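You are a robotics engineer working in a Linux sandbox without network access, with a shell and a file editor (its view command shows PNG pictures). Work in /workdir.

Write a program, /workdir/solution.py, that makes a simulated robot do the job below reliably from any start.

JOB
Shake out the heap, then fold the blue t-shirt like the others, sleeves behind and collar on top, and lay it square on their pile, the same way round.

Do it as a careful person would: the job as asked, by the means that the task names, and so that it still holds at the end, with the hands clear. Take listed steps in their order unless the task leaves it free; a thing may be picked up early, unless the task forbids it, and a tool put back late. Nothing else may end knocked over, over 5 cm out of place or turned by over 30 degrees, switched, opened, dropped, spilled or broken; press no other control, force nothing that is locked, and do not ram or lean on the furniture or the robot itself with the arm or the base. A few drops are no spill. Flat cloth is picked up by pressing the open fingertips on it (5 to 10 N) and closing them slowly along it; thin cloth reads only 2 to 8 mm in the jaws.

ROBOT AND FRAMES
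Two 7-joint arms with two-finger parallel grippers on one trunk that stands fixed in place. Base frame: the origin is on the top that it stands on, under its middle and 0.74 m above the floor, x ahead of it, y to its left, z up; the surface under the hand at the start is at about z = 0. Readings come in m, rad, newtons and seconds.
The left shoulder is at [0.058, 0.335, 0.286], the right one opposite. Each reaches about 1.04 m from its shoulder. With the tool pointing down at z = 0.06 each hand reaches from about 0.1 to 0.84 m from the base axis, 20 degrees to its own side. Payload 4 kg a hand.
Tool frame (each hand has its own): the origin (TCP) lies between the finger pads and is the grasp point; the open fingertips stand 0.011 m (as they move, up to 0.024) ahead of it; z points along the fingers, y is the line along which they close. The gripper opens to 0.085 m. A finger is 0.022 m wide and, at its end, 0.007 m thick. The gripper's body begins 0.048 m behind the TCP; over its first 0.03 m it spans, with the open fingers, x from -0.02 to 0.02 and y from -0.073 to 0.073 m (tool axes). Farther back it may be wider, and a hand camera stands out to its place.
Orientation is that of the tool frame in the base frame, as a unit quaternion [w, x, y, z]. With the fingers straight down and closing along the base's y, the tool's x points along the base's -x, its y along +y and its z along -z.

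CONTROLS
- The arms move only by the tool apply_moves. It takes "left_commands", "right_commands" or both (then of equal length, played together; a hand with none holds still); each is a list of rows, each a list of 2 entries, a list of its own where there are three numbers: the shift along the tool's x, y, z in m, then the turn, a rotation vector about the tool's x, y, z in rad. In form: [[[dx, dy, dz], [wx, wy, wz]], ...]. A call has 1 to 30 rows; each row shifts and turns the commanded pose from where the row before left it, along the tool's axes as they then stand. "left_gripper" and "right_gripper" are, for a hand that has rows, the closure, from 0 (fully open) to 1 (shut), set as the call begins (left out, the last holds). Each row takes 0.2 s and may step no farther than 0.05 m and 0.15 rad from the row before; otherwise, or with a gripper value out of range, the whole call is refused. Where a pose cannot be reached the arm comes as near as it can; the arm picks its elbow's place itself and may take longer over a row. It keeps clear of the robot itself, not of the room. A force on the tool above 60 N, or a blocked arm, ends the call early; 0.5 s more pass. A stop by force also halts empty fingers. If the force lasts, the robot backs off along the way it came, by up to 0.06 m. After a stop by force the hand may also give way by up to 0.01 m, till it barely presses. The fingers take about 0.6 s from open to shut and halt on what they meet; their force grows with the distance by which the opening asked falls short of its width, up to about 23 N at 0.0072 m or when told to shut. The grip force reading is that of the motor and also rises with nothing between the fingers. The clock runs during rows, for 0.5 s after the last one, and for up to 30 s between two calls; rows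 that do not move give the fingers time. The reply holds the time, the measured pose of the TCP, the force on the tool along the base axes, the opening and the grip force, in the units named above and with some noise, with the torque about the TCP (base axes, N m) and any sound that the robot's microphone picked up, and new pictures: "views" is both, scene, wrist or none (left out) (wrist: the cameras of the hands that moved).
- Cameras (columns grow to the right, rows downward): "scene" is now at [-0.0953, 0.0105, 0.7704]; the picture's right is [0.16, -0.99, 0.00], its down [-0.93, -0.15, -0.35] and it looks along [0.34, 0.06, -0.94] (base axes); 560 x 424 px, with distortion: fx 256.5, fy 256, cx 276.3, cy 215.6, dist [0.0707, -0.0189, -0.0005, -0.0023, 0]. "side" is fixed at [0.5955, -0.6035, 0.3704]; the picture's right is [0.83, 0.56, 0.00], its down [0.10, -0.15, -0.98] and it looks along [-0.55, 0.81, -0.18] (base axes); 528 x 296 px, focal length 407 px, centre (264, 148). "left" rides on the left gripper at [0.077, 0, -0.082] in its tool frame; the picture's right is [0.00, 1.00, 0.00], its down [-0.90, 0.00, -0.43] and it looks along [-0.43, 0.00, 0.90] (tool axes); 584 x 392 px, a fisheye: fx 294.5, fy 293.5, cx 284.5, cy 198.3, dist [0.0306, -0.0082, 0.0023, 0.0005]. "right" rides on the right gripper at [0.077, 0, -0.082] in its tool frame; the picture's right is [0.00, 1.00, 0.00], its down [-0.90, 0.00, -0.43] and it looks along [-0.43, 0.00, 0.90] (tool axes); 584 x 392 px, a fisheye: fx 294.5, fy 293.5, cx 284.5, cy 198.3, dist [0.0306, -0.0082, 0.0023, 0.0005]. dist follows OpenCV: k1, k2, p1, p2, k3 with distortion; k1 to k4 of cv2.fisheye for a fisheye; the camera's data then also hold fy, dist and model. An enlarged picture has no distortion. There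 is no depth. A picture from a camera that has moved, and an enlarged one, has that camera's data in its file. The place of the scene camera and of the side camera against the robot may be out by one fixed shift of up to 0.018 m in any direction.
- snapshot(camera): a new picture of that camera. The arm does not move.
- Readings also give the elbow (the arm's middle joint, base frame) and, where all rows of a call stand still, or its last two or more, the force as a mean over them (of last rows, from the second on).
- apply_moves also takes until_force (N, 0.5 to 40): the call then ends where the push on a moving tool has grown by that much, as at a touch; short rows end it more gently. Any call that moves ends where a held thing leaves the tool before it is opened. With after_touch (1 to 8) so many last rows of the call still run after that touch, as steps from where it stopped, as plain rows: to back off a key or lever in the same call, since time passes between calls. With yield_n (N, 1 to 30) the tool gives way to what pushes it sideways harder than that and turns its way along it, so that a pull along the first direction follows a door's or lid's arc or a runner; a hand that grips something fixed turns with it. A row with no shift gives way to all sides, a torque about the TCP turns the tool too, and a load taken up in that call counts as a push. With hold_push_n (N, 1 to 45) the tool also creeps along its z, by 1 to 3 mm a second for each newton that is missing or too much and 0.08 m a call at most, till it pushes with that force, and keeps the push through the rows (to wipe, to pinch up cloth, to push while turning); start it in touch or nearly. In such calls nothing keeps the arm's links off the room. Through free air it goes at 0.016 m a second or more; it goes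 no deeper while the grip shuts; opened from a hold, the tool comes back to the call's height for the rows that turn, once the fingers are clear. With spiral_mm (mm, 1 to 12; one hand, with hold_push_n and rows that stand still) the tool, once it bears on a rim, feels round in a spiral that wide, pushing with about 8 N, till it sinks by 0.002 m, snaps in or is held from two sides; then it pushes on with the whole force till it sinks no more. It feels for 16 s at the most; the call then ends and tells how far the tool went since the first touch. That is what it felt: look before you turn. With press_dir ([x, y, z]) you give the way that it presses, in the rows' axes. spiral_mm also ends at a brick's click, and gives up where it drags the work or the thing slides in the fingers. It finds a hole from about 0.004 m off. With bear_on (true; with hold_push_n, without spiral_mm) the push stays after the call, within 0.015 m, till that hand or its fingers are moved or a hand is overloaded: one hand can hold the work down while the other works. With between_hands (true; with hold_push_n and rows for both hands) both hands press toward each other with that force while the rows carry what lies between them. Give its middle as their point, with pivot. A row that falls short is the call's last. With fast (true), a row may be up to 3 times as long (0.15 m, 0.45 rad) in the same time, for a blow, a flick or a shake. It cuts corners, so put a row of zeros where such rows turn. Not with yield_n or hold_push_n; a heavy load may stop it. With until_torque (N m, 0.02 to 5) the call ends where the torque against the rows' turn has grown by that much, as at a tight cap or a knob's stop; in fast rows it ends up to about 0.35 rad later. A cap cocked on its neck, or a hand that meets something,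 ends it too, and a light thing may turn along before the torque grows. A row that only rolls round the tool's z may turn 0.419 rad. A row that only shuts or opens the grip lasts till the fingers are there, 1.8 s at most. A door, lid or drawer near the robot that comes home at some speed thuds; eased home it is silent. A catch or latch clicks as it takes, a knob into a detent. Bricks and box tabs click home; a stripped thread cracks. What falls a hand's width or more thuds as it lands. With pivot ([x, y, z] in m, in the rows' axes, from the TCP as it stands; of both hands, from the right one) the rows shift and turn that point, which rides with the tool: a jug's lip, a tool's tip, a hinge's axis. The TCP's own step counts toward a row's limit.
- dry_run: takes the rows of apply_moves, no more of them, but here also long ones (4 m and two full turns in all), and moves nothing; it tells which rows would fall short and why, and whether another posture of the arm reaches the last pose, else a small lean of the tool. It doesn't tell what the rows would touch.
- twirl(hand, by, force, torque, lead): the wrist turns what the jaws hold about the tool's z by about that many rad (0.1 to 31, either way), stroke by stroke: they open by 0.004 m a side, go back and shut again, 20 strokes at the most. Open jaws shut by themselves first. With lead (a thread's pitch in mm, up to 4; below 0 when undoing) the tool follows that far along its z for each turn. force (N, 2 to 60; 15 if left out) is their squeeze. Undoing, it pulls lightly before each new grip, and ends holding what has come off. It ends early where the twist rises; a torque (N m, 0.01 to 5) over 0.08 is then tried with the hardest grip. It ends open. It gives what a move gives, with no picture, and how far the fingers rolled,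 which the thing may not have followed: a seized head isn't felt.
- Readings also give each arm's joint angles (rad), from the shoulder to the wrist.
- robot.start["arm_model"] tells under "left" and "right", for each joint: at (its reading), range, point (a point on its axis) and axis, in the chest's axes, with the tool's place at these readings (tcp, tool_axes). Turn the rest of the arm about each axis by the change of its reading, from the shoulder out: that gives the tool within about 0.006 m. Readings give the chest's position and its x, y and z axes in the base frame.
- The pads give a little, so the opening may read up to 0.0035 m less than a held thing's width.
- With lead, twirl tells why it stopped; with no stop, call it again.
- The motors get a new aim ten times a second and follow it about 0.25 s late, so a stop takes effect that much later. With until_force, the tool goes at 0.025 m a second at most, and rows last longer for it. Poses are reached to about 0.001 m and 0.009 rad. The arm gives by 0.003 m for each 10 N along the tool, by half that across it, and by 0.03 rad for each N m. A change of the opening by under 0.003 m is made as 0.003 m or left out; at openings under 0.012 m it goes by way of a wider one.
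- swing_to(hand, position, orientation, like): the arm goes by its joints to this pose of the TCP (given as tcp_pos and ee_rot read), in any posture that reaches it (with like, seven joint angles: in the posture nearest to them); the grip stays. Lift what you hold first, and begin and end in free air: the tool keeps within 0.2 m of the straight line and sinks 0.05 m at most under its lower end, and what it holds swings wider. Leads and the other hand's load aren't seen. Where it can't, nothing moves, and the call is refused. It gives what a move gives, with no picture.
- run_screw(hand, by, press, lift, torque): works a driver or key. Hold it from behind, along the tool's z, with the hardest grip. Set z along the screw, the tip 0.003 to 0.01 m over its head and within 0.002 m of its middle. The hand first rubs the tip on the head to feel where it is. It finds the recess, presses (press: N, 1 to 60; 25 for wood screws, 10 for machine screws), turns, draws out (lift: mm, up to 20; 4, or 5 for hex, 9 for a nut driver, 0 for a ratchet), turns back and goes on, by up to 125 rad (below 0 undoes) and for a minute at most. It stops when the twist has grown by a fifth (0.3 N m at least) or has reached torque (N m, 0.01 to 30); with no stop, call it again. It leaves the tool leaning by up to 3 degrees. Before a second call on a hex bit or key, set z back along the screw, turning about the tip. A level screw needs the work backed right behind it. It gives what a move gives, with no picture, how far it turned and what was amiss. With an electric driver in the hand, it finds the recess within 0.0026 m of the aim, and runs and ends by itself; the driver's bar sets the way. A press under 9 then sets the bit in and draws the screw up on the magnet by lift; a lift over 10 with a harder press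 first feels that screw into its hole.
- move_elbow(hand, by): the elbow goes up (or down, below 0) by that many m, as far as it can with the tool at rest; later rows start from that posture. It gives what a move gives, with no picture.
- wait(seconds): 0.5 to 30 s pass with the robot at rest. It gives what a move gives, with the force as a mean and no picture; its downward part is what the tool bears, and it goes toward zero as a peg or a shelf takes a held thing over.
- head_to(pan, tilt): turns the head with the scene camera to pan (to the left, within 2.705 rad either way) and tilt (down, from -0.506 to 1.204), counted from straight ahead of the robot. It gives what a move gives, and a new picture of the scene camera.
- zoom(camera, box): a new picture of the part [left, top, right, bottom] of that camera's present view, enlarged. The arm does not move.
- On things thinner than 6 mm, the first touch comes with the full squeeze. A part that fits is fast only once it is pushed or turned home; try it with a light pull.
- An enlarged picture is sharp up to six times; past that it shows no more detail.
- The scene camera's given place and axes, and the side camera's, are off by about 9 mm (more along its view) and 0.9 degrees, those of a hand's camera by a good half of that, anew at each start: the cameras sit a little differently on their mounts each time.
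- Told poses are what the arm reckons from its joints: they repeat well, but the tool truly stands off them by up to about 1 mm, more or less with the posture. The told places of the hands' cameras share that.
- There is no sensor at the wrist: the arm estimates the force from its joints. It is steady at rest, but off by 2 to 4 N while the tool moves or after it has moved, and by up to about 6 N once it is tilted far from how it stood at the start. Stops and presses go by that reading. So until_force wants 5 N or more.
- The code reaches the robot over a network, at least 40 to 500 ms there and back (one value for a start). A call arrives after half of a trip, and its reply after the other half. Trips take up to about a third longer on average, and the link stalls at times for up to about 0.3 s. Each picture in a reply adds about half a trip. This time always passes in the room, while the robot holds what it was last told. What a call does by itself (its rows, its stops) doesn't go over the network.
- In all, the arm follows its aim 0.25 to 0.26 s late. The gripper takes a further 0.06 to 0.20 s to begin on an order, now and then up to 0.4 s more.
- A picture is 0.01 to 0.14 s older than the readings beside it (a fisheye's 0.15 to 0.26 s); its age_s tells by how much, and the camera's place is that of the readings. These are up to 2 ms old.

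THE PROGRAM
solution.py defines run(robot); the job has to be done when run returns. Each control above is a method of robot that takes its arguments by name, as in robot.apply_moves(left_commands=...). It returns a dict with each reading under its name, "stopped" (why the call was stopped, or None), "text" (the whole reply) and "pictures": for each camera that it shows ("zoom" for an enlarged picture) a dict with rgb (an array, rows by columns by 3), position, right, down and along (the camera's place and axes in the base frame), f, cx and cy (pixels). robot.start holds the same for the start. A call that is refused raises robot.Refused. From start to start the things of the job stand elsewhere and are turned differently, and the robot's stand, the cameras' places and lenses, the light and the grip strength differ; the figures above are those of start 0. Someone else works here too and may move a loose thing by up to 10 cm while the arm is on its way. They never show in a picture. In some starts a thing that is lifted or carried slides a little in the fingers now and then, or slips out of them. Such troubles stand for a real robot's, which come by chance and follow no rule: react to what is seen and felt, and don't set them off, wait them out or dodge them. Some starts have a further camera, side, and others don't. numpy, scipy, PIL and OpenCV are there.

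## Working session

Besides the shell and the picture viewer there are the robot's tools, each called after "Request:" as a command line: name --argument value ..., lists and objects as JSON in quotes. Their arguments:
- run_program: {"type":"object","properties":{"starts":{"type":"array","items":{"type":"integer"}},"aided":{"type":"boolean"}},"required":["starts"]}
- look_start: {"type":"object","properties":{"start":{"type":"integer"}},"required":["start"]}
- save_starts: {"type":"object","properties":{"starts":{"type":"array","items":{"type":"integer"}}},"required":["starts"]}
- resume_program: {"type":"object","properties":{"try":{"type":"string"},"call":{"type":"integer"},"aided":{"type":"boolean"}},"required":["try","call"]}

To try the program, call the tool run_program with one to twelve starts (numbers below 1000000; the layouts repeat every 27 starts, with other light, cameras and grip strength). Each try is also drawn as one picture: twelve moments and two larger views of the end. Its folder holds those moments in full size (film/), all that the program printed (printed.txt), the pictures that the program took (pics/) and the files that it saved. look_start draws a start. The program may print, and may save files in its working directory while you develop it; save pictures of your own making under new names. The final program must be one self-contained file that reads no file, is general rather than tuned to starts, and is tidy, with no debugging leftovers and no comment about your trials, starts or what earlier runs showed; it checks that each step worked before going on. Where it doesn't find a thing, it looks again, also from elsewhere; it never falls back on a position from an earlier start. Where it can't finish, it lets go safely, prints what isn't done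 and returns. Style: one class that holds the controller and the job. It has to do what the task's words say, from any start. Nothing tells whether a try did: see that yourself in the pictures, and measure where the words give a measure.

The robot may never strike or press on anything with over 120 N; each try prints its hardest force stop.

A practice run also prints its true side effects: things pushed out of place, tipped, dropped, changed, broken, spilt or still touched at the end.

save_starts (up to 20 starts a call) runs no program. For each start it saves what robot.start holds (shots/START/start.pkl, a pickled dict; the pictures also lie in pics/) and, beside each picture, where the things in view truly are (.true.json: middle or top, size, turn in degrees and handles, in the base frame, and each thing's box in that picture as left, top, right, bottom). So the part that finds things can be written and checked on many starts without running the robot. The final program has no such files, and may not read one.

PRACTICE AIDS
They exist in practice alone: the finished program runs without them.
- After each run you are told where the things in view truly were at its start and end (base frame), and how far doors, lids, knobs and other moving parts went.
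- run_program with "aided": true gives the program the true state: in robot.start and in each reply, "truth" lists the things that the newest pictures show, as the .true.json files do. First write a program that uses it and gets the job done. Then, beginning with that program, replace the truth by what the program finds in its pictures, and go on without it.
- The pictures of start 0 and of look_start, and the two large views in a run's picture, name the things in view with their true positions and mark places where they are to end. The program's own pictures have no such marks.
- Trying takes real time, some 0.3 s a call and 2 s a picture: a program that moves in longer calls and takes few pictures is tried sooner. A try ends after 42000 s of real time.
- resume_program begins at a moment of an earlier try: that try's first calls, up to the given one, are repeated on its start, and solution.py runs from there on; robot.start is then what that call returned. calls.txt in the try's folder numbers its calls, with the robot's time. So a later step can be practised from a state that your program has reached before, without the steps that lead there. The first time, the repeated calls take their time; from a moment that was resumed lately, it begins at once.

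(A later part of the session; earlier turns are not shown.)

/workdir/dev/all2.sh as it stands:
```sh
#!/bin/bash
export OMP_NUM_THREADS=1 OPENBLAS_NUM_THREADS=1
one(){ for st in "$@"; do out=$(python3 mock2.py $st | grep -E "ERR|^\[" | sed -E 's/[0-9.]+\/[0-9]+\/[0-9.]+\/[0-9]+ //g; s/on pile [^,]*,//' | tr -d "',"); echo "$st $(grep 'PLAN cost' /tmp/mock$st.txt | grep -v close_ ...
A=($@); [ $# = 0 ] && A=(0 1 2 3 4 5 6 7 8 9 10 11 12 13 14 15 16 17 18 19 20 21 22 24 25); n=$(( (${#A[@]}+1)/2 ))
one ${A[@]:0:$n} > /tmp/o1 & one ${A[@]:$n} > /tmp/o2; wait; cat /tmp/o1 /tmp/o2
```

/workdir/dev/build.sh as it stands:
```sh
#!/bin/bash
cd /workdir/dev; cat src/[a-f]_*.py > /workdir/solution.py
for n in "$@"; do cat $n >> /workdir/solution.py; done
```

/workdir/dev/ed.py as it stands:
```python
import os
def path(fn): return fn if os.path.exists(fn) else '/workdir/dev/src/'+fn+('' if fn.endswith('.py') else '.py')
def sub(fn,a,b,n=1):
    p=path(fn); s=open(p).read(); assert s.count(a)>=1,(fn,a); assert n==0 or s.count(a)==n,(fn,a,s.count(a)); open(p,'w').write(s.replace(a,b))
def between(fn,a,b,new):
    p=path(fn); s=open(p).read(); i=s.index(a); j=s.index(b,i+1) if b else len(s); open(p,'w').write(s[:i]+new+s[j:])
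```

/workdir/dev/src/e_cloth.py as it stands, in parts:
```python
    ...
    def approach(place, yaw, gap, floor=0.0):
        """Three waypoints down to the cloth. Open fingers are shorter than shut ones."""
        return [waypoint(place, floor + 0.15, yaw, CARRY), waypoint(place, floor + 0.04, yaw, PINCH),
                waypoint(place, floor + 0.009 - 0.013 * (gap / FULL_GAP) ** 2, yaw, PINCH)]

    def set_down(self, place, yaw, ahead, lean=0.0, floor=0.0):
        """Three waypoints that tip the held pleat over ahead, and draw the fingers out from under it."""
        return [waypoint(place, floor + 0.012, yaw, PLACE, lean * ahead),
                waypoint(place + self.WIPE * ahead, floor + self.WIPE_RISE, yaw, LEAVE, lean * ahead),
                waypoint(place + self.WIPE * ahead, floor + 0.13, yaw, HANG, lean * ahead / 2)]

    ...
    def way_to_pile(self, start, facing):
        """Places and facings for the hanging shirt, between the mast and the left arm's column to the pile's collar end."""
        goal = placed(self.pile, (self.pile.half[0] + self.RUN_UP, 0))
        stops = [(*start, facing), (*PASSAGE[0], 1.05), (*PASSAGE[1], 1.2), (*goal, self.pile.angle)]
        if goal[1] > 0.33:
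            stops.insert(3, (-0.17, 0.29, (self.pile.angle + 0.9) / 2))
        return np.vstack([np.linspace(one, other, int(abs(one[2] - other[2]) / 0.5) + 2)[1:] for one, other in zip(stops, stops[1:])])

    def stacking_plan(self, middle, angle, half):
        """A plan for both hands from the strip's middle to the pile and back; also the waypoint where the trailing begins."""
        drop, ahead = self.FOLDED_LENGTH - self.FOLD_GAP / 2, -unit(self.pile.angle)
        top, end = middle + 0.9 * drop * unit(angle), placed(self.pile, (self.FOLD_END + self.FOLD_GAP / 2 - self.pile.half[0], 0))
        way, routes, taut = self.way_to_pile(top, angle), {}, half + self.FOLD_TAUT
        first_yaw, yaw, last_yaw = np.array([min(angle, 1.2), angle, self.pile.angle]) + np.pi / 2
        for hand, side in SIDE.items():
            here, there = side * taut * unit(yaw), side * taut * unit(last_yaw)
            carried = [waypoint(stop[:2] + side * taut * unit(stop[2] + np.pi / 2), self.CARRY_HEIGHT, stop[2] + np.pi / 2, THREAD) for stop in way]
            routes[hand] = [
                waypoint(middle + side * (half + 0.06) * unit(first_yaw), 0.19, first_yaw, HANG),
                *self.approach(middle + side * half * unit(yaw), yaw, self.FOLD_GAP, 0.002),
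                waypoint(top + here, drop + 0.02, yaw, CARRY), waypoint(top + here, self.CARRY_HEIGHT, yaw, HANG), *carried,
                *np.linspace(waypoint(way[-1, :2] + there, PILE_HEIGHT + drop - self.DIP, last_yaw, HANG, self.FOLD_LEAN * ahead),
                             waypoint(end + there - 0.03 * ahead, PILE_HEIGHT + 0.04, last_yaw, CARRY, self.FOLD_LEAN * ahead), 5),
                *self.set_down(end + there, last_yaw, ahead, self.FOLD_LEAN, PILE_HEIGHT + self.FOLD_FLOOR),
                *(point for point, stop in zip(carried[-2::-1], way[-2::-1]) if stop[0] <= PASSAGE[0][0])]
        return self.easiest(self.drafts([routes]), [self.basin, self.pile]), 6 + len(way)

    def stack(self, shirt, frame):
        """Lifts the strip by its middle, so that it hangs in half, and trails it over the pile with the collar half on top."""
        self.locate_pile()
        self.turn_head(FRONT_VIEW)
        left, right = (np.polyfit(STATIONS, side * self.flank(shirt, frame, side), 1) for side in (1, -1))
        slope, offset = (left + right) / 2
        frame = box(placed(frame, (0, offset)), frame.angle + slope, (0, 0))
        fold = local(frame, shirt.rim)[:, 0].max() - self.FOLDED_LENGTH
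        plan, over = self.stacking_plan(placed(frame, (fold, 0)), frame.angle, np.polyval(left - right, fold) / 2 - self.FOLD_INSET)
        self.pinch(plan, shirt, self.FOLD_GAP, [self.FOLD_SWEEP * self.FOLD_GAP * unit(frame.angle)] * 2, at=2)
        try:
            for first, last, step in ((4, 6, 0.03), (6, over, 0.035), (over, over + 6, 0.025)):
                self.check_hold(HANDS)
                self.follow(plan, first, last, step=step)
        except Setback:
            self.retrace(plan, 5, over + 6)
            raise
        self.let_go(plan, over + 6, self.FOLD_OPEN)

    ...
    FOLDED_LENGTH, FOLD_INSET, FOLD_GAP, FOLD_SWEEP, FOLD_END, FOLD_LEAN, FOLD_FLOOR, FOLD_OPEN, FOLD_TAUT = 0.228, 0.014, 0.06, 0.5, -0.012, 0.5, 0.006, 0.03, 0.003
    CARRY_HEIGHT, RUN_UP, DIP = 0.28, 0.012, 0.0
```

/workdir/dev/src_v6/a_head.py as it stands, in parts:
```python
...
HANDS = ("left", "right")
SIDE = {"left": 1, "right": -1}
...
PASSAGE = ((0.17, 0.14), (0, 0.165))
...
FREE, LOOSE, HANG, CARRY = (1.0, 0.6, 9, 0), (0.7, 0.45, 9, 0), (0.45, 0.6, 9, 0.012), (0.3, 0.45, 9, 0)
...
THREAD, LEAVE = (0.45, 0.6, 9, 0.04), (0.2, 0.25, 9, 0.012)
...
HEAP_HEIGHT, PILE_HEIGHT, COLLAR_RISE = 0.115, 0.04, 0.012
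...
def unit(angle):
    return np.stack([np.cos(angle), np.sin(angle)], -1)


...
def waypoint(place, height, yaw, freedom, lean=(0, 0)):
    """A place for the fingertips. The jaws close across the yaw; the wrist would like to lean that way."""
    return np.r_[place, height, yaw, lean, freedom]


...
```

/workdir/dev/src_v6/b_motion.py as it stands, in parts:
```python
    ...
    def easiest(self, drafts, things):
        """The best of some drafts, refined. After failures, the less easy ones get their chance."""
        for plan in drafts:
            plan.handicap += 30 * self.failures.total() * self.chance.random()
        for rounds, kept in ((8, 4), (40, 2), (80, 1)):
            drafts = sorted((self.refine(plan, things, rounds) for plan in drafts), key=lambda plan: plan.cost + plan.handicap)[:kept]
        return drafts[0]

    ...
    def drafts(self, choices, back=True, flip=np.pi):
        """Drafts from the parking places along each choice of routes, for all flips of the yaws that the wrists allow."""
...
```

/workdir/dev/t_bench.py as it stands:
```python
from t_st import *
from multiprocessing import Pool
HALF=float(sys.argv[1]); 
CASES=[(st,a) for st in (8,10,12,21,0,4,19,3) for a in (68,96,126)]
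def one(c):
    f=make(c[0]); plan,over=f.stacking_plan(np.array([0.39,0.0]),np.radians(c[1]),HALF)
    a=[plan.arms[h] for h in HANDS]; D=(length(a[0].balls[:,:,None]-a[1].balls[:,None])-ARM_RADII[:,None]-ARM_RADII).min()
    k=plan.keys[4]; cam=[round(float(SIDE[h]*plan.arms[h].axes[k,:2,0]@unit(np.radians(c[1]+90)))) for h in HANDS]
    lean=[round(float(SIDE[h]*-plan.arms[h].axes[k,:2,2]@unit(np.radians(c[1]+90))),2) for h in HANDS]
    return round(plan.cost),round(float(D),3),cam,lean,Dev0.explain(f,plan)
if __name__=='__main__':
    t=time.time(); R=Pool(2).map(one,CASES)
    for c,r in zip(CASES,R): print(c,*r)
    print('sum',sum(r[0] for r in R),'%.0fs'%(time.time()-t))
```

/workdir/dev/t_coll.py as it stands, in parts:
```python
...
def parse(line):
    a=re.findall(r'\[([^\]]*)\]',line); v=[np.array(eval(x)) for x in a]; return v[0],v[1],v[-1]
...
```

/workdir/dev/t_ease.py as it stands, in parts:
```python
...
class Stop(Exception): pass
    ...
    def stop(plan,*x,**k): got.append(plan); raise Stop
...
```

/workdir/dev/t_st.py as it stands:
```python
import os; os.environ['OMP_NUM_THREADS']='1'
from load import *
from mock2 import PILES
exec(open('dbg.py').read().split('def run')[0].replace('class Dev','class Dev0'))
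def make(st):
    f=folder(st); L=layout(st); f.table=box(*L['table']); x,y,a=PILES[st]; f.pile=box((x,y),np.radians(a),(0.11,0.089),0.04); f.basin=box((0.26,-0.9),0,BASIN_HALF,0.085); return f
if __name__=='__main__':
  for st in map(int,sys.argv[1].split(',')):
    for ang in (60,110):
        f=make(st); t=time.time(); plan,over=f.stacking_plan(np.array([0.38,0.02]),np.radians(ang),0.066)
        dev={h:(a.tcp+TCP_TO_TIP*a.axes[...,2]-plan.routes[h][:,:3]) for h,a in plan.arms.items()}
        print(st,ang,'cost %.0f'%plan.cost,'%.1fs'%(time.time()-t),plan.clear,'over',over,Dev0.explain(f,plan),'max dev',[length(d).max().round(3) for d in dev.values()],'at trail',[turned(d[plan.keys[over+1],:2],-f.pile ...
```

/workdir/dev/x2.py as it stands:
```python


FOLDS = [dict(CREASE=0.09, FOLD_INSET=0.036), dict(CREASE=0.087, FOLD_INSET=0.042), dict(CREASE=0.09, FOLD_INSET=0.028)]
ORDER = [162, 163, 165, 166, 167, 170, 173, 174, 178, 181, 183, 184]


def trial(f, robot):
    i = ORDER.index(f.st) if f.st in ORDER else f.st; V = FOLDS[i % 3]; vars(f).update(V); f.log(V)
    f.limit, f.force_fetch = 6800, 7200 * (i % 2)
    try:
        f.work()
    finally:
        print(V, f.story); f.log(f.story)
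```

```bash
cd /workdir/dev; cat > /tmp/e.py <<'EOF'
from ed import *
between('e_cloth','        way, routes, taut = self.way_to_pile','    def stack(','''        way = self.way_to_pile(top, angle)
        first_yaw, yaw, last_yaw = np.array([min(angle, 1.2), angle, self.pile.angle]) + np.pi / 2
        carried = [waypoint(stop[:2], self.CARRY_HEIGHT, stop[2] + np.pi / 2, THREAD) for stop in way]
        route = np.array([
            waypoint(middle, 0.19, first_yaw, HANG), *self.approach(middle, yaw, self.FOLD_GAP, 0.002),
            waypoint(top, drop + 0.02, yaw, CARRY), waypoint(top, self.CARRY_HEIGHT, yaw, HANG), *carried,
            *np.linspace(waypoint(way[-1, :2], PILE_HEIGHT + drop - self.DIP, last_yaw, HANG, self.FOLD_LEAN * ahead),
                         waypoint(end - 0.03 * ahead, PILE_HEIGHT + 0.04, last_yaw, CARRY, self.FOLD_LEAN * ahead), 5),
            *self.set_down(end, last_yaw, ahead, self.FOLD_LEAN, PILE_HEIGHT + self.FOLD_FLOOR),
            *(point for point in carried[-2::-1] if point[0] <= PASSAGE[0][0])])
        apart, outward = np.zeros_like(route), unit(route[:, 3])
        apart[:, :2] = (half + np.r_[0.06, 0, 0, 0, [self.FOLD_TAUT] * (len(route) - 4)])[:, None] * outward
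        apart[:, 4:6] = self.SPLAY * outward
        return self.easiest(self.drafts([{hand: route + SIDE[hand] * apart for hand in HANDS}]), [self.basin, self.pile]), 6 + len(way)

''')
sub('e_cloth','CARRY_HEIGHT, RUN_UP, DIP = 0.28, 0.012, 0.0','CARRY_HEIGHT, RUN_UP, DIP, SPLAY = 0.28, 0.012, 0.0, 0.2')
EOF
PYTHONPATH=. python3 /tmp/e.py; ./build.sh; export OMP_NUM_THREADS=1 OPENBLAS_NUM_THREADS=1; python3 t_bench.py 0.054; grep -n "RUN_UP\|PASSAGE" src/*
```

```text
(8, 68) 47 0.012 [1, -1] [0.27, 0.27] {'llean': '5@5', 'rlean': '5@10', 'smooth': 28}
(8, 96) 50 0.008 [1, -1] [0.26, 0.28] {'llean': '6@23', 'rlean': '5@11', 'smooth': 28}
(8, 126) 41 0.011 [1, -1] [0.27, 0.27] {'rlean': '4@12', 'smooth': 25}
(10, 68) 52 0.01 [1, -1] [0.24, 0.27] {'llean': '7@16', 'rlean': '8@17', 'smooth': 28}
(10, 96) 43 0.012 [1, -1] [0.27, 0.27] {'llean': '4@18', 'rlean': '6@18', 'smooth': 25}
(10, 126) 51 0.009 [1, -1] [0.26, 0.28] {'llean': '7@18', 'rlean': '8@19', 'smooth': 27}
(12, 68) 49 0.01 [1, -1] [0.25, 0.27] {'llean': '4@5', 'rlean': '5@10', 'smooth': 30}
(12, 96) 50 0.009 [1, -1] [0.26, 0.28] {'llean': '4@23', 'rlean': '5@11', 'smooth': 28}
(12, 126) 52 0.008 [1, -1] [0.26, 0.27] {'llean': '4@24', 'rlean': '4@12', 'smooth': 29}
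(21, 68) 54 0.009 [1, -1] [0.24, 0.28] {'llean': '6@5', 'rlean': '5@10', 'smooth': 31}
(21, 96) 49 0.011 [1, -1] [0.25, 0.28] {'llean': '5@17', 'rlean': '5@11', 'smooth': 27}
(21, 126) 57 0.01 [1, -1] [0.27, 0.28] {'llean': '7@24', 'rlean': '4@12', 'smooth': 30}
(0, 68) 56 0.011 [1, -1] [0.27, 0.27] {'llean': '4@5', 'rlean': '14@18', 'smooth': 28}
(0, 96) 59 0.008 [1, -1] [0.27, 0.27] {'llean': '5@19', 'rlean': '16@19', 'smooth': 26}
(0, 126) 88 0.009 [1, -1] [0.27, 0.27] {'llean': '8@20', 'rlean': '32@20', 'ryaw': '4@14', 'smooth': 31}
(4, 68) 73 0.009 [1, -1] [0.23, 0.28] {'llean': '7@24', 'rpos': '5@12', 'rlean': '11@18', 'ryaw': '4@13', 'smooth': 31}
(4, 96) 87 0.007 [1, -1] [0.27, 0.28] {'llean': '8@18', 'rpos': '6@13', 'rlean': '15@19', 'ryaw': '10@14', 'smooth': 33}
(4, 126) 68 0.009 [1, -1] [0.26, 0.26] {'llean': '6@26', 'rpos': '4@14', 'rlean': '9@20', 'ryaw': '4@15', 'smooth': 31}
(19, 68) 79 0.01 [1, 1] [0.24, 0.26] {'llean': '13@17', 'rpos': '5@17', 'rlean': '12@17', 'smooth': 31}
(19, 96) 78 0.01 [1, 1] [0.21, 0.26] {'llean': '12@18', 'rpos': '5@18', 'rlean': '12@18', 'smooth': 29}
(19, 126) 77 0.007 [1, 1] [0.23, 0.24] {'llean': '12@19', 'rpos': '5@19', 'rlean': '11@19', 'smooth': 29}
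(3, 68) 60 0.011 [-1, 1] [0.14, 0.32] {'llean': '6@17', 'rlean': '20@17', 'smooth': 24}
(3, 96) 58 0.011 [-1, 1] [0.19, 0.33] {'llean': '5@18', 'rlean': '20@18', 'smooth': 23}
(3, 126) 59 0.011 [1, 1] [0.21, 0.22] {'llean': '6@19', 'rlean': '19@19', 'smooth': 23}
sum 1437 79s
src/a_head.py:32:PASSAGE = ((0.17, 0.14), (0, 0.165))
src/e_cloth.py:184:        goal = placed(self.pile, (self.pile.half[0] + self.RUN_UP, 0))
src/e_cloth.py:185:        stops = [(*start, facing), (*PASSAGE[0], 1.05), (*PASSAGE[1], 1.2), (*goal, self.pile.angle)]
src/e_cloth.py:203:            *(point for point in carried[-2::-1] if point[0] <= PASSAGE[0][0])])
src/e_cloth.py:232:        stops = np.array([self.middle] + [stop for stop in (*PASSAGE, (-0.17, 0.29)) if stop[0] > grip[0] - 0.06] + [grip])
src/e_cloth.py:253:    CARRY_HEIGHT, RUN_UP, DIP, SPLAY = 0.28, 0.012, 0.0, 0.2
```

```bash
cd /workdir/dev; ./all2.sh 0 3 4 6 8 11 12 16 19 21 22 24 2>&1 | cut -c1-220; ./build.sh dbg.py x2.py; python3 -c "import ast;ast.parse(open('/workdir/solution.py').read())"
```

```text
Traceback (most recent call last):
  File "/workdir/dev/mock2.py", line 74, in <module>
    for st in sys.argv[1:]: main(int(st))
                            ~~~~^^^^^^^^^
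  File "/workdir/dev/mock2.py", line 34, in main
    Dev=ns['Dev']; real=st in (27,34,36,127,52,33); L=layout(st)
        ~~^^^^^^^
KeyError: 'Dev'
Traceback (most recent call last):
  File "/workdir/dev/mock2.py", line 74, in <module>
    for st in sys.argv[1:]: main(int(st))
                            ~~~~^^^^^^^^^
  File "/workdir/dev/mock2.py", line 34, in main
    Dev=ns['Dev']; real=st in (27,34,36,127,52,33); L=layout(st)
        ~~^^^^^^^
KeyError: 'Dev'
Traceback (most recent call last):
  File "/workdir/dev/mock2.py", line 74, in <module>
    for st in sys.argv[1:]: main(int(st))
                            ~~~~^^^^^^^^^
  File "/workdir/dev/mock2.py", line 34, in main
    Dev=ns['Dev']; real=st in (27,34,36,127,52,33); L=layout(st)
        ~~^^^^^^^
KeyError: 'Dev'
Traceback (most recent call last):
  File "/workdir/dev/mock2.py", line 74, in <module>
    for st in sys.argv[1:]: main(int(st))
                            ~~~~^^^^^^^^^
  File "/workdir/dev/mock2.py", line 34, in main
    Dev=ns['Dev']; real=st in (27,34,36,127,52,33); L=layout(st)
        ~~^^^^^^^
KeyError: 'Dev'
Traceback (most recent call last):
  File "/workdir/dev/mock2.py", line 74, in <module>
    for st in sys.argv[1:]: main(int(st))
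                            ~~~~^^^^^^^^^
  File "/workdir/dev/mock2.py", line 34, in main
    Dev=ns['Dev']; real=st in (27,34,36,127,52,33); L=layout(st)
        ~~^^^^^^^
KeyError: 'Dev'
Traceback (most recent call last):
  File "/workdir/dev/mock2.py", line 74, in <module>
    for st in sys.argv[1:]: main(int(st))
                            ~~~~^^^^^^^^^
  File "/workdir/dev/mock2.py", line 34, in main
    Dev=ns['Dev']; real=st in (27,34,36,127,52,33); L=layout(st)
        ~~^^^^^^^
KeyError: 'Dev'
Traceback (most recent call last):
  File "/workdir/dev/mock2.py", line 74, in <module>
    for st in sys.argv[1:]: main(int(st))
                            ~~~~^^^^^^^^^
  File "/workdir/dev/mock2.py", line 34, in main
    Dev=ns['Dev']; real=st in (27,34,36,127,52,33); L=layout(st)
        ~~^^^^^^^
KeyError: 'Dev'
Traceback (most recent call last):
  File "/workdir/dev/mock2.py", line 74, in <module>
    for st in sys.argv[1:]: main(int(st))
                            ~~~~^^^^^^^^^
  File "/workdir/dev/mock2.py", line 34, in main
    Dev=ns['Dev']; real=st in (27,34,36,127,52,33); L=layout(st)
        ~~^^^^^^^
KeyError: 'Dev'
Traceback (most recent call last):
  File "/workdir/dev/mock2.py", line 74, in <module>
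    for st in sys.argv[1:]: main(int(st))
                            ~~~~^^^^^^^^^
  File "/workdir/dev/mock2.py", line 34, in main
    Dev=ns['Dev']; real=st in (27,34,36,127,52,33); L=layout(st)
        ~~^^^^^^^
KeyError: 'Dev'
Traceback (most recent call last):
  File "/workdir/dev/mock2.py", line 74, in <module>
    for st in sys.argv[1:]: main(int(st))
                            ~~~~^^^^^^^^^
  File "/workdir/dev/mock2.py", line 34, in main
    Dev=ns['Dev']; real=st in (27,34,36,127,52,33); L=layout(st)
        ~~^^^^^^^
KeyError: 'Dev'
Traceback (most recent call last):
  File "/workdir/dev/mock2.py", line 74, in <module>
    for st in sys.argv[1:]: main(int(st))
                            ~~~~^^^^^^^^^
  File "/workdir/dev/mock2.py", line 34, in main
    Dev=ns['Dev']; real=st in (27,34,36,127,52,33); L=layout(st)
        ~~^^^^^^^
KeyError: 'Dev'
Traceback (most recent call last):
  File "/workdir/dev/mock2.py", line 74, in <module>
    for st in sys.argv[1:]: main(int(st))
                            ~~~~^^^^^^^^^
  File "/workdir/dev/mock2.py", line 34, in main
    Dev=ns['Dev']; real=st in (27,34,36,127,52,33); L=layout(st)
        ~~^^^^^^^
KeyError: 'Dev'
0 bas:7 han:26 lay:23 han:6 lay:20 tuc:18 tuc:13 sta:101 bas:7  short 0 miss 0   LAID 0.50 -0.11 124 
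3 bas:5 han:20 lay:18 han:10 lay:24 tuc:19 tuc:10 sta:58 bas:5  short 0 miss 0   LAID 0.40 -0.32 110 
4 bas:6 han:14 lay:21 han:6 lay:21 tuc:17 tuc:13 sta:99 bas:7  short 0 miss 0   LAID 0.52 -0.14 124 
6 bas:5 han:37 lay:30 han:11 lay:25 tuc:14 tuc:10 sta:96 bas:5  short 0 miss 0   LAID 0.45 -0.34 124 
8 bas:7 sta:73 sta:66 bas:7  short 0 miss 0  
11 bas:6 han:17 lay:17 han:10 lay:35 tuc:23 tuc:12 sta:86 bas:6  short 0 miss 0   LAID 0.42 -0.20 110 
12 bas:6 han:14 lay:22 han:6 lay:18 tuc:15 tuc:13 sta:63 bas:7  short 0 miss 0   LAID 0.54 -0.16 124 
16 bas:5 han:17 lay:24 han:7 lay:20 tuc:16 tuc:12 sta:64 bas:6  short 0 miss 0   LAID 0.47 -0.22 124 
19 bas:8 han:16 lay:16 han:10 lay:25 tuc:15 tuc:13 sta:78 bas:8  short 0 miss 0   LAID 0.30 -0.13 54 
21 bas:7 han:14 lay:16 han:10 lay:25 tuc:20 tuc:12 sta:66 bas:7  short 0 miss 0   LAID 0.32 -0.18 68 
22 bas:6 han:16 lay:24 han:6 lay:23 tuc:18 tuc:13 sta:81 bas:7  short 0 miss 0   LAID 0.49 -0.16 124 
24 bas:5 han:13 lay:24 han:7 lay:20 tuc:16 tuc:11 sta:69 bas:4  short 0 miss 0   LAID 0.47 -0.22 124 
```

```bash
cd /workdir/dev; ./all2.sh 0 3 4 6 8 11 12 16 19 21 22 24 2>&1 | cut -c1-260
```

```text
0 bas:7 han:26 lay:23 han:6 lay:20 tuc:18 tuc:13 sta:83 bas:7  short 0 miss 0   LAID 0.50 -0.11 124 
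3 bas:5 han:20 lay:18 han:10 lay:24 tuc:19 tuc:10 sta:55 bas:5  short 0 miss 0   LAID 0.40 -0.32 110 
4 bas:6 han:14 lay:21 han:6 lay:21 tuc:17 tuc:13 sta:100 bas:7  short 0 miss 0   LAID 0.52 -0.14 124 
6 bas:5 han:37 lay:30 han:11 lay:25 tuc:14 tuc:10 sta:88 bas:5  short 0 miss 0   LAID 0.45 -0.34 124 
8 bas:7 han:15 lay:24 han:6 lay:21 tuc:16 tuc:13 sta:47 bas:7  short 0 miss 0   LAID 0.52 -0.14 124 
11 bas:6 han:17 lay:17 han:10 lay:35 tuc:23 tuc:12 sta:64 bas:6  short 0 miss 0   LAID 0.42 -0.20 110 
12 bas:6 han:14 lay:22 han:6 lay:18 tuc:15 tuc:13 sta:46 bas:7  short 0 miss 0   LAID 0.54 -0.16 124 
16 bas:5 han:17 lay:24 han:7 lay:20 tuc:16 tuc:12 sta:63 bas:6  short 0 miss 0   LAID 0.47 -0.22 124 
19 bas:8 han:16 lay:16 han:10 lay:25 tuc:15 tuc:13 sta:84 bas:8  short 0 miss 0   LAID 0.30 -0.13 54 
21 bas:7 han:14 lay:16 han:10 lay:25 tuc:20 tuc:12 sta:53 bas:7  short 0 miss 0   LAID 0.32 -0.18 68 
22 bas:6 han:16 lay:24 han:6 lay:23 tuc:18 tuc:13 sta:79 bas:7  short 0 miss 0   LAID 0.49 -0.16 124 
24 bas:5 han:13 lay:24 han:7 lay:20 tuc:16 tuc:11 sta:74 bas:4  short 0 miss 0   LAID 0.47 -0.22 124 
```

Request:
run_program --starts '[162,163,165,166,167,170,173,174,178,181,183,184]' --aided true

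```text
start 162: the program ran to its end; ended at 580 s after 237 calls; force stops 0; side effects: none; picture: runs/016_start162/film.png
truly, at the start (base frame, m): blue t-shirt middle [0.154, 0.104, 0.033], its own corners (two of the hem, then the upper outer ends) [[0.204, 0.051, 0.002], [0.155, 0.092, 0.002], [0.193, 0.202, 0.001], [0.138, 0.008, 0.001]], the middle of its top edge [0.102, 0.179, 0.002], 20% lying open; washing basin middle [0.519, 0.055, 0.043], turned -48.0 degrees
truly, at the end (base frame, m): blue t-shirt middle [-0.172, 0.427, 0.055], its own corners (two of the hem, then the upper outer ends) [[-0.09, 0.519, 0.046], [-0.084, 0.388, 0.062], [-0.106, 0.447, 0.059], [-0.118, 0.428, 0.048]], the middle of its top edge [-0.063, 0.455, 0.043], 30% lying open
{'CREASE': 0.09, 'FOLD_INSET': 0.036} ['basin', '0.19/99/0.00/99', 'ends', '0.30/99/0.00/11', 'ends', '0.64/10/0.81/6', 'hem', '0.67/10/0.85/8', 'shoulders', '0.65/8/0.96/9', 'hem', '1.01/1/1.03/2', 'tuck', '0.76/3/0.99/7', 'tuck', '0.54/4/1.01/6', '[0.435 0.177]', 'stack', 'on pile True [-0.12  -0.105] [0.11  0.119] look 9', 'basin', 'basin']
real 9921 clock 580.0

start 163: the program ran to its end; ended at 426 s after 165 calls; force stops 0; side effects: none; picture: runs/016_start163/film.png
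truly, at the start (base frame, m): blue t-shirt middle [0.224, 0.033, 0.033], its own corners (two of the hem, then the upper outer ends) [[0.275, -0.02, 0.002], [0.226, 0.021, 0.002], [0.263, 0.131, 0.001], [0.209, -0.063, 0.001]], the middle of its top edge [0.173, 0.109, 0.002], 20% lying open; washing basin middle [0.584, -0.014, 0.043], turned -43.0 degrees
truly, at the end (base frame, m): blue t-shirt middle [-0.15, 0.449, 0.053], its own corners (two of the hem, then the upper outer ends) [[-0.159, 0.587, 0.028], [-0.027, 0.485, 0.063], [-0.135, 0.492, 0.053], [-0.113, 0.481, 0.048]], the middle of its top edge [-0.062, 0.519, 0.049], 29% lying open
{'CREASE': 0.087, 'FOLD_INSET': 0.042} ['basin', '0.19/23/0.33/99', 'ends', '0.66/7/1.11/3', 'hem', '1.02/2/1.02/2', 'tuck', '0.78/1/1.02/7', 'tuck', '0.55/1/1.05/5', '[0.447 0.174]', 'stack', 'on pile True [-0.121 -0.093] [0.113 0.118] look 6', 'basin', 'basin']
real 7520 clock 425.2

start 165: the program ran to its end; ended at 424 s after 167 calls; force stops 0; side effects: none; picture: runs/016_start165/film.png
truly, at the start (base frame, m): blue t-shirt middle [0.207, -0.139, 0.033], its own corners (two of the hem, then the upper outer ends) [[0.156, -0.086, 0.002], [0.206, -0.127, 0.002], [0.168, -0.237, 0.001], [0.222, -0.043, 0.001]], the middle of its top edge [0.258, -0.215, 0.002], 20% lying open; washing basin middle [0.53, -0.187, 0.043], turned -36.0 degrees
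truly, at the end (base frame, m): blue t-shirt middle [-0.172, 0.226, 0.056], its own corners (two of the hem, then the upper outer ends) [[-0.165, 0.331, 0.053], [-0.09, 0.248, 0.058], [-0.117, 0.257, 0.048], [-0.153, 0.286, 0.047]], the middle of its top edge [-0.114, 0.322, 0.043], 30% lying open
{'CREASE': 0.09, 'FOLD_INSET': 0.028} ['basin', '0.19/99/0.00/99', 'ends', '0.66/16/1.32/3', 'hem', 'stopped in row 14 (right hand): the arm ', '0.97/1/0.97/2', 'tuck', '0.77/1/1.00/7', 'tuck', '0.56/2/1.04/6', '[0.438 0.183]', 'stack', 'on pile True [-0.117 -0.108] [0.105 0.116] look 6', 'basin', 'basin']
real 7007 clock 423.2

start 166: the program ran to its end; ended at 450 s after 165 calls; force stops 0; side effects: none; picture: runs/016_start166/film.png
truly, at the start (base frame, m): blue t-shirt middle [0.242, 0.037, 0.033], its own corners (two of the hem, then the upper outer ends) [[0.192, 0.091, 0.002], [0.241, 0.049, 0.002], [0.203, -0.06, 0.001], [0.258, 0.133, 0.001]], the middle of its top edge [0.294, -0.038, 0.002], 20% lying open; washing basin middle [0.563, -0.027, 0.043], turned -42.0 degrees
truly, at the end (base frame, m): blue t-shirt middle [-0.117, 0.446, 0.052], its own corners (two of the hem, then the upper outer ends) [[-0.05, 0.568, 0.035], [-0.007, 0.381, 0.046], [-0.079, 0.461, 0.049], [-0.09, 0.467, 0.046]], the middle of its top edge [-0.009, 0.475, 0.044], 32% lying open
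{'CREASE': 0.09, 'FOLD_INSET': 0.036} ['basin', '0.19/99/0.00/99', 'ends', '0.69/13/0.86/3', 'hem', '1.01/2/1.01/1', 'tuck', '0.80/2/1.04/11', 'tuck', '0.56/2/1.04/6', '[0.438 0.18 ]', 'stack', 'on pile True [-0.122 -0.119] [0.105 0.121] look 6', 'basin', 'basin']
real 7572 clock 449.2

start 167: the program ran to its end; ended at 408 s after 186 calls; force stops 0; side effects: none; picture: runs/016_start167/film.png
truly, at the start (base frame, m): blue t-shirt middle [0.224, -0.108, 0.033], its own corners (two of the hem, then the upper outer ends) [[0.275, -0.161, 0.002], [0.226, -0.12, 0.002], [0.263, -0.01, 0.001], [0.209, -0.204, 0.001]], the middle of its top edge [0.173, -0.033, 0.002], 20% lying open; washing basin middle [0.6, -0.167, 0.043], turned -49.0 degrees
truly, at the end (base frame, m): blue t-shirt middle [-0.172, 0.22, 0.055], its own corners (two of the hem, then the upper outer ends) [[-0.115, 0.319, 0.059], [-0.058, 0.215, 0.054], [-0.135, 0.22, 0.046], [-0.146, 0.241, 0.046]], the middle of its top edge [-0.071, 0.265, 0.051], 28% lying open
{'CREASE': 0.087, 'FOLD_INSET': 0.042} ['basin', '0.20/99/0.00/99', 'ends', '0.65/16/1.03/4', 'shoulders', '0.70/12/0.88/2', 'hem', '1.01/3/1.01/2', 'tuck', '0.78/2/1.03/7', 'tuck', '0.55/2/1.05/17', '[0.444 0.174]', 'stack', 'on pile True [-0.118 -0.108] [0.109 0.092] look 7', 'basin', 'basin']
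real 7220 clock 407.5

start 170: the program ran to its end; ended at 467 s after 165 calls; force stops 0; side effects: none; picture: runs/016_start170/film.png
truly, at the start (base frame, m): blue t-shirt middle [0.224, 0.033, 0.033], its own corners (two of the hem, then the upper outer ends) [[0.275, -0.02, 0.002], [0.226, 0.021, 0.002], [0.263, 0.131, 0.001], [0.209, -0.063, 0.001]], the middle of its top edge [0.173, 0.109, 0.002], 20% lying open; washing basin middle [0.572, -0.043, 0.043], turned -55.0 degrees
truly, at the end (base frame, m): blue t-shirt middle [-0.146, 0.453, 0.053], its own corners (two of the hem, then the upper outer ends) [[-0.167, 0.599, 0.051], [-0.044, 0.507, 0.049], [-0.108, 0.483, 0.046], [-0.146, 0.513, 0.053]], the middle of its top edge [-0.085, 0.541, 0.045], 31% lying open
{'CREASE': 0.09, 'FOLD_INSET': 0.028} ['basin', '0.19/99/0.00/99', 'ends', '0.66/16/1.10/3', 'hem', '0.99/2/0.99/2', 'tuck', '0.78/2/1.02/7', 'tuck', '0.56/2/1.04/6', '[0.441 0.18 ]', 'stack', 'on pile True [-0.116 -0.114] [0.106 0.111] look 6', 'basin', 'basin']
real 7587 clock 466.2

start 173: the program ran to its end; ended at 387 s after 162 calls; force stops 0; side effects: none; picture: runs/016_start173/film.png
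truly, at the start (base frame, m): blue t-shirt middle [0.154, 0.033, 0.033], its own corners (two of the hem, then the upper outer ends) [[0.204, -0.02, 0.002], [0.155, 0.021, 0.002], [0.193, 0.131, 0.001], [0.138, -0.063, 0.001]], the middle of its top edge [0.102, 0.109, 0.002], 20% lying open; washing basin middle [0.507, -0.021, 0.043], turned -44.0 degrees
truly, at the end (base frame, m): blue t-shirt middle [-0.244, 0.37, 0.055], its own corners (two of the hem, then the upper outer ends) [[-0.168, 0.505, 0.035], [-0.151, 0.321, 0.049], [-0.189, 0.366, 0.057], [-0.201, 0.394, 0.046]], the middle of its top edge [-0.134, 0.384, 0.043], 30% lying open
{'CREASE': 0.09, 'FOLD_INSET': 0.036} ['basin', '0.19/99/0.00/99', 'ends', '0.64/6/1.08/3', 'hem', '1.00/2/1.00/2', 'tuck', '0.79/2/1.03/7', 'tuck', '0.57/2/1.05/6', '[0.441 0.18 ]', 'stack', 'on pile True [-0.121 -0.101] [0.102 0.117] look 6', 'basin', 'basin']
real 6422 clock 386.8

start 174: the program ran to its end; ended at 455 s after 165 calls; force stops 0; side effects: none; picture: runs/016_start174/film.png
truly, at the start (base frame, m): blue t-shirt middle [0.242, 0.037, 0.033], its own corners (two of the hem, then the upper outer ends) [[0.192, 0.091, 0.002], [0.241, 0.049, 0.002], [0.203, -0.06, 0.001], [0.258, 0.133, 0.001]], the middle of its top edge [0.294, -0.038, 0.002], 20% lying open; washing basin middle [0.57, -0.011, 0.043], turned -52.0 degrees
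truly, at the end (base frame, m): blue t-shirt middle [-0.105, 0.429, 0.054], its own corners (two of the hem, then the upper outer ends) [[-0.082, 0.55, 0.045], [0.035, 0.429, 0.044], [-0.074, 0.461, 0.046], [-0.096, 0.474, 0.048]], the middle of its top edge [-0.017, 0.498, 0.043], 30% lying open
{'CREASE': 0.087, 'FOLD_INSET': 0.042} ['basin', '0.19/99/0.00/99', 'ends', '0.68/15/1.44/3', 'hem', '1.00/2/1.00/2', 'tuck', '0.76/2/1.00/7', 'tuck', '0.54/2/1.04/6', '[0.438 0.174]', 'stack', 'on pile True [-0.118 -0.121] [0.104 0.108] look 6', 'basin', 'basin']
real 7598 clock 454.6

start 178: the program ran to its end; ended at 399 s after 169 calls; force stops 0; side effects: none; picture: runs/016_start178/film.png
truly, at the start (base frame, m): blue t-shirt middle [0.189, -0.073, 0.033], its own corners (two of the hem, then the upper outer ends) [[0.24, -0.126, 0.002], [0.191, -0.085, 0.002], [0.228, 0.025, 0.001], [0.174, -0.169, 0.001]], the middle of its top edge [0.138, 0.003, 0.002], 20% lying open; washing basin middle [0.55, -0.146, 0.043], turned -34.0 degrees
truly, at the end (base frame, m): blue t-shirt middle [-0.176, 0.268, 0.053], its own corners (two of the hem, then the upper outer ends) [[-0.158, 0.376, 0.057], [-0.037, 0.263, 0.002], [-0.141, 0.3, 0.046], [-0.157, 0.296, 0.049]], the middle of its top edge [-0.104, 0.353, 0.043], 30% lying open
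{'CREASE': 0.09, 'FOLD_INSET': 0.028} ['basin', '0.19/28/0.45/99', 'ends', '0.67/14/0.85/3', 'hem', '1.01/3/1.01/2', 'tuck', '0.78/2/1.01/7', 'tuck', '0.57/2/1.06/6', '[0.444 0.183]', 'stack', 'on pile True [-0.122 -0.123] [0.107 0.103] look 6', 'basin', 'basin']
real 6866 clock 398.9

start 181: the program ran to its end; ended at 488 s after 180 calls; force stops 0; side effects: none; picture: runs/016_start181/film.png
truly, at the start (base frame, m): blue t-shirt middle [0.245, 0.048, 0.033], its own corners (two of the hem, then the upper outer ends) [[0.171, 0.05, 0.002], [0.235, 0.055, 0.002], [0.286, -0.049, 0.001], [0.188, 0.126, 0.001]], the middle of its top edge [0.334, 0.031, 0.002], 20% lying open; washing basin middle [0.526, 0.241, 0.043], turned 10.0 degrees
truly, at the end (base frame, m): blue t-shirt middle [-0.202, 0.114, 0.054], its own corners (two of the hem, then the upper outer ends) [[-0.3, 0.185, 0.05], [-0.186, 0.225, 0.052], [-0.215, 0.154, 0.055], [-0.23, 0.133, 0.054]], the middle of its top edge [-0.237, 0.215, 0.043], 29% lying open; washing basin middle [0.531, 0.24, 0.043], turned 10.0 degrees
{'CREASE': 0.09, 'FOLD_INSET': 0.036} ['basin', '0.19/99/0.00/99', 'ends', '0.69/13/0.86/3', 'hem', '1.01/2/1.01/2', 'tuck', '0.79/2/1.03/7', 'tuck', '0.57/3/1.06/5', '[0.441 0.186]', 'stack', 'an arm fell short', 'on pile True [-0.118 -0.117] [0.106 0.099] look 6', 'basin', 'basin']
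real 7967 clock 487.0

start 183: the program ran to its end; ended at 430 s after 169 calls; force stops 0; side effects: none; picture: runs/016_start183/film.png
truly, at the start (base frame, m): blue t-shirt middle [0.242, 0.037, 0.033], its own corners (two of the hem, then the upper outer ends) [[0.192, 0.091, 0.002], [0.241, 0.049, 0.002], [0.203, -0.06, 0.001], [0.258, 0.133, 0.001]], the middle of its top edge [0.294, -0.038, 0.002], 20% lying open; washing basin middle [0.57, -0.024, 0.043], turned -48.0 degrees
truly, at the end (base frame, m): blue t-shirt middle [-0.105, 0.45, 0.056], its own corners (two of the hem, then the upper outer ends) [[-0.186, 0.562, 0.055], [0.004, 0.514, 0.047], [-0.069, 0.495, 0.049], [-0.086, 0.49, 0.046]], the middle of its top edge [-0.065, 0.554, 0.043], 30% lying open
{'CREASE': 0.087, 'FOLD_INSET': 0.042} ['basin', '0.19/99/0.00/99', 'ends', '0.68/13/0.86/3', 'hem', '1.02/2/1.02/2', 'tuck', '0.78/2/1.02/7', 'tuck', '0.55/2/1.04/6', '[0.438 0.174]', 'stack', 'on pile False [-0.117 -0.107] [0.115 0.125] look 6', 'basin', 'basin']
real 7348 clock 429.1

start 184: the program ran to its end; ended at 449 s after 175 calls; force stops 0; side effects: none; picture: runs/016_start184/film.png
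truly, at the start (base frame, m): blue t-shirt middle [0.172, 0.037, 0.033], its own corners (two of the hem, then the upper outer ends) [[0.121, 0.091, 0.002], [0.17, 0.049, 0.002], [0.133, -0.06, 0.001], [0.187, 0.133, 0.001]], the middle of its top edge [0.223, -0.038, 0.002], 20% lying open; washing basin middle [0.507, -0.006, 0.043], turned -41.0 degrees
truly, at the end (base frame, m): blue t-shirt middle [0.35, -0.03, 0.036], its own corners (two of the hem, then the upper outer ends) [[0.388, -0.08, 0.002], [0.38, -0.026, 0.002], [0.301, 0.035, 0.008], [0.333, -0.084, 0.001]], the middle of its top edge [0.271, -0.037, 0.028], 18% lying open; washing basin middle [0.177, -0.524, 0.043], turned -46.0 degrees
Not done: the blue t-shirt is not folded on the pile: time.
Not done: the basin is not back in its place: the shirt lies in its way.
{'CREASE': 0.09, 'FOLD_INSET': 0.028} ['basin', '0.20/99/0.00/99', 'ends', '0.68/14/0.86/3', 'hem', '1.00/3/1.00/2', 'tuck', '0.74/4/0.97/7', 'tuck', '0.56/2/1.05/5', '[0.441 0.18 ]', 'stack', 'on pile True [-0.119 -0.111] [0.109 0.109] look 6', 'fetch', '0.16/24/0.26/99', 'time', 'the shirt lies in its way']
real 7520 clock 448.3
```

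```bash
cd /workdir/dev; cat t_pk.py; python3 t_pk.py 016 162,163,165,166,167,170,173,174,178,181,183
```

```text
from load import *
run=sys.argv[1]; ims=[]
for st in map(int,sys.argv[2].split(',')):
    f=folder(st); N=sorted(glob.glob(f'/workdir/runs/{run}_start{st}/look*.pkl')); d=pickle.load(open(N[-1],'rb')); f.mount=d['mount']; p=d['pile']
    T={t['name']:t for t in d['truth']}
    if '-v' in sys.argv:
        for n,t in T.items(): print(st,n,{k:v for k,v in t.items() if k not in('name',)})
    b=[t for n,t in T.items() if 'blue' in n][0]
    print(st,'pile',p.centre.round(3),round(np.degrees(p.angle),1),p.half.round(3),'corners',local(p,np.array(b['own_corners'])[:,:2]).round(3).tolist(),'neck',local(p,np.array(b['neck'][:2])).round(3),'top',b['top_z'],'open',b['lies_open'])
    col,s,pl=f.top_view(d['picture'],box(p.centre,p.angle,(0.16,0.16)),0.0008,0.055); im=show(col*s[...,None]+128*~s[...,None])
    for m,c in ((0,(0,0,255)),(0.025,(0,255,0))):
        h=(np.array([0.0945,0.1145])+m)/0.0008; cv2.rectangle(im,tuple((200-h).astype(int).tolist()),tuple((200+h).astype(int).tolist()),c,1)
    cv2.putText(im,str(st),(3,14),0,0.5,(0,0,255),1); ims.append(im)
while len(ims)%4: ims.append(ims[0]*0)
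cv2.imwrite('/tmp/a.png',np.vstack([np.hstack(ims[i:i+4]) for i in range(0,len(ims),4)]))
162 pile [-0.154  0.425] 14.5 [0.109 0.088] corners [[0.086, 0.074], [0.059, -0.054], [0.052, 0.009], [0.036, -0.007]] neck [0.096 0.006] top 0.077 open 0.3
163 pile [-0.134  0.453] 44.0 [0.109 0.088] corners [[0.075, 0.114], [0.099, -0.051], [0.027, 0.029], [0.035, 0.006]] neck [ 0.098 -0.003] top 0.08 open 0.29
165 pile [-0.164  0.235] 60.0 [0.108 0.086] corners [[0.082, 0.049], [0.048, -0.057], [0.042, -0.029], [0.049, 0.016]] neck [0.1   0.001] top 0.077 open 0.3
166 pile [-0.104  0.448] 15.5 [0.109 0.088] corners [[0.084, 0.101], [0.076, -0.09], [0.028, 0.006], [0.019, 0.015]] neck [0.099 0.001] top 0.075 open 0.32
167 pile [-0.16   0.232] 29.0 [0.11  0.088] corners [[0.081, 0.054], [0.081, -0.065], [0.016, -0.023], [0.017, 0.001]] neck [ 0.094 -0.015] top 0.08 open 0.28
170 pile [-0.139  0.462] 55.5 [0.109 0.087] corners [[0.097, 0.101], [0.091, -0.053], [0.035, -0.013], [0.038, 0.035]] neck [0.096 0.   ] top 0.073 open 0.31
173 pile [-0.228  0.37 ] 11.5 [0.11  0.088] corners [[0.086, 0.12], [0.066, -0.063], [0.038, -0.012], [0.032, 0.018]] neck [ 0.095 -0.005] top 0.076 open 0.3
174 pile [-0.097  0.439] 43.5 [0.109 0.088] corners [[0.088, 0.071], [0.089, -0.098], [0.032, 0.001], [0.025, 0.025]] neck [ 0.099 -0.012] top 0.08 open 0.3
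178 pile [-0.171  0.282] 50.5 [0.109 0.087] corners [[0.081, 0.05], [0.071, -0.116], [0.033, -0.012], [0.02, -0.002]] neck [ 0.098 -0.007] top 0.075 open 0.3
181 pile [-0.212  0.126] 113.0 [0.11  0.087] corners [[0.089, 0.058], [0.081, -0.062], [0.027, -0.008], [0.014, 0.014]] neck [ 0.092 -0.012] top 0.077 open 0.29
183 pile [-0.098  0.456] 66.5 [0.109 0.087] corners [[0.062, 0.123], [0.094, -0.07], [0.047, -0.011], [0.036, 0.003]] neck [0.103 0.009] top 0.082 open 0.3
```

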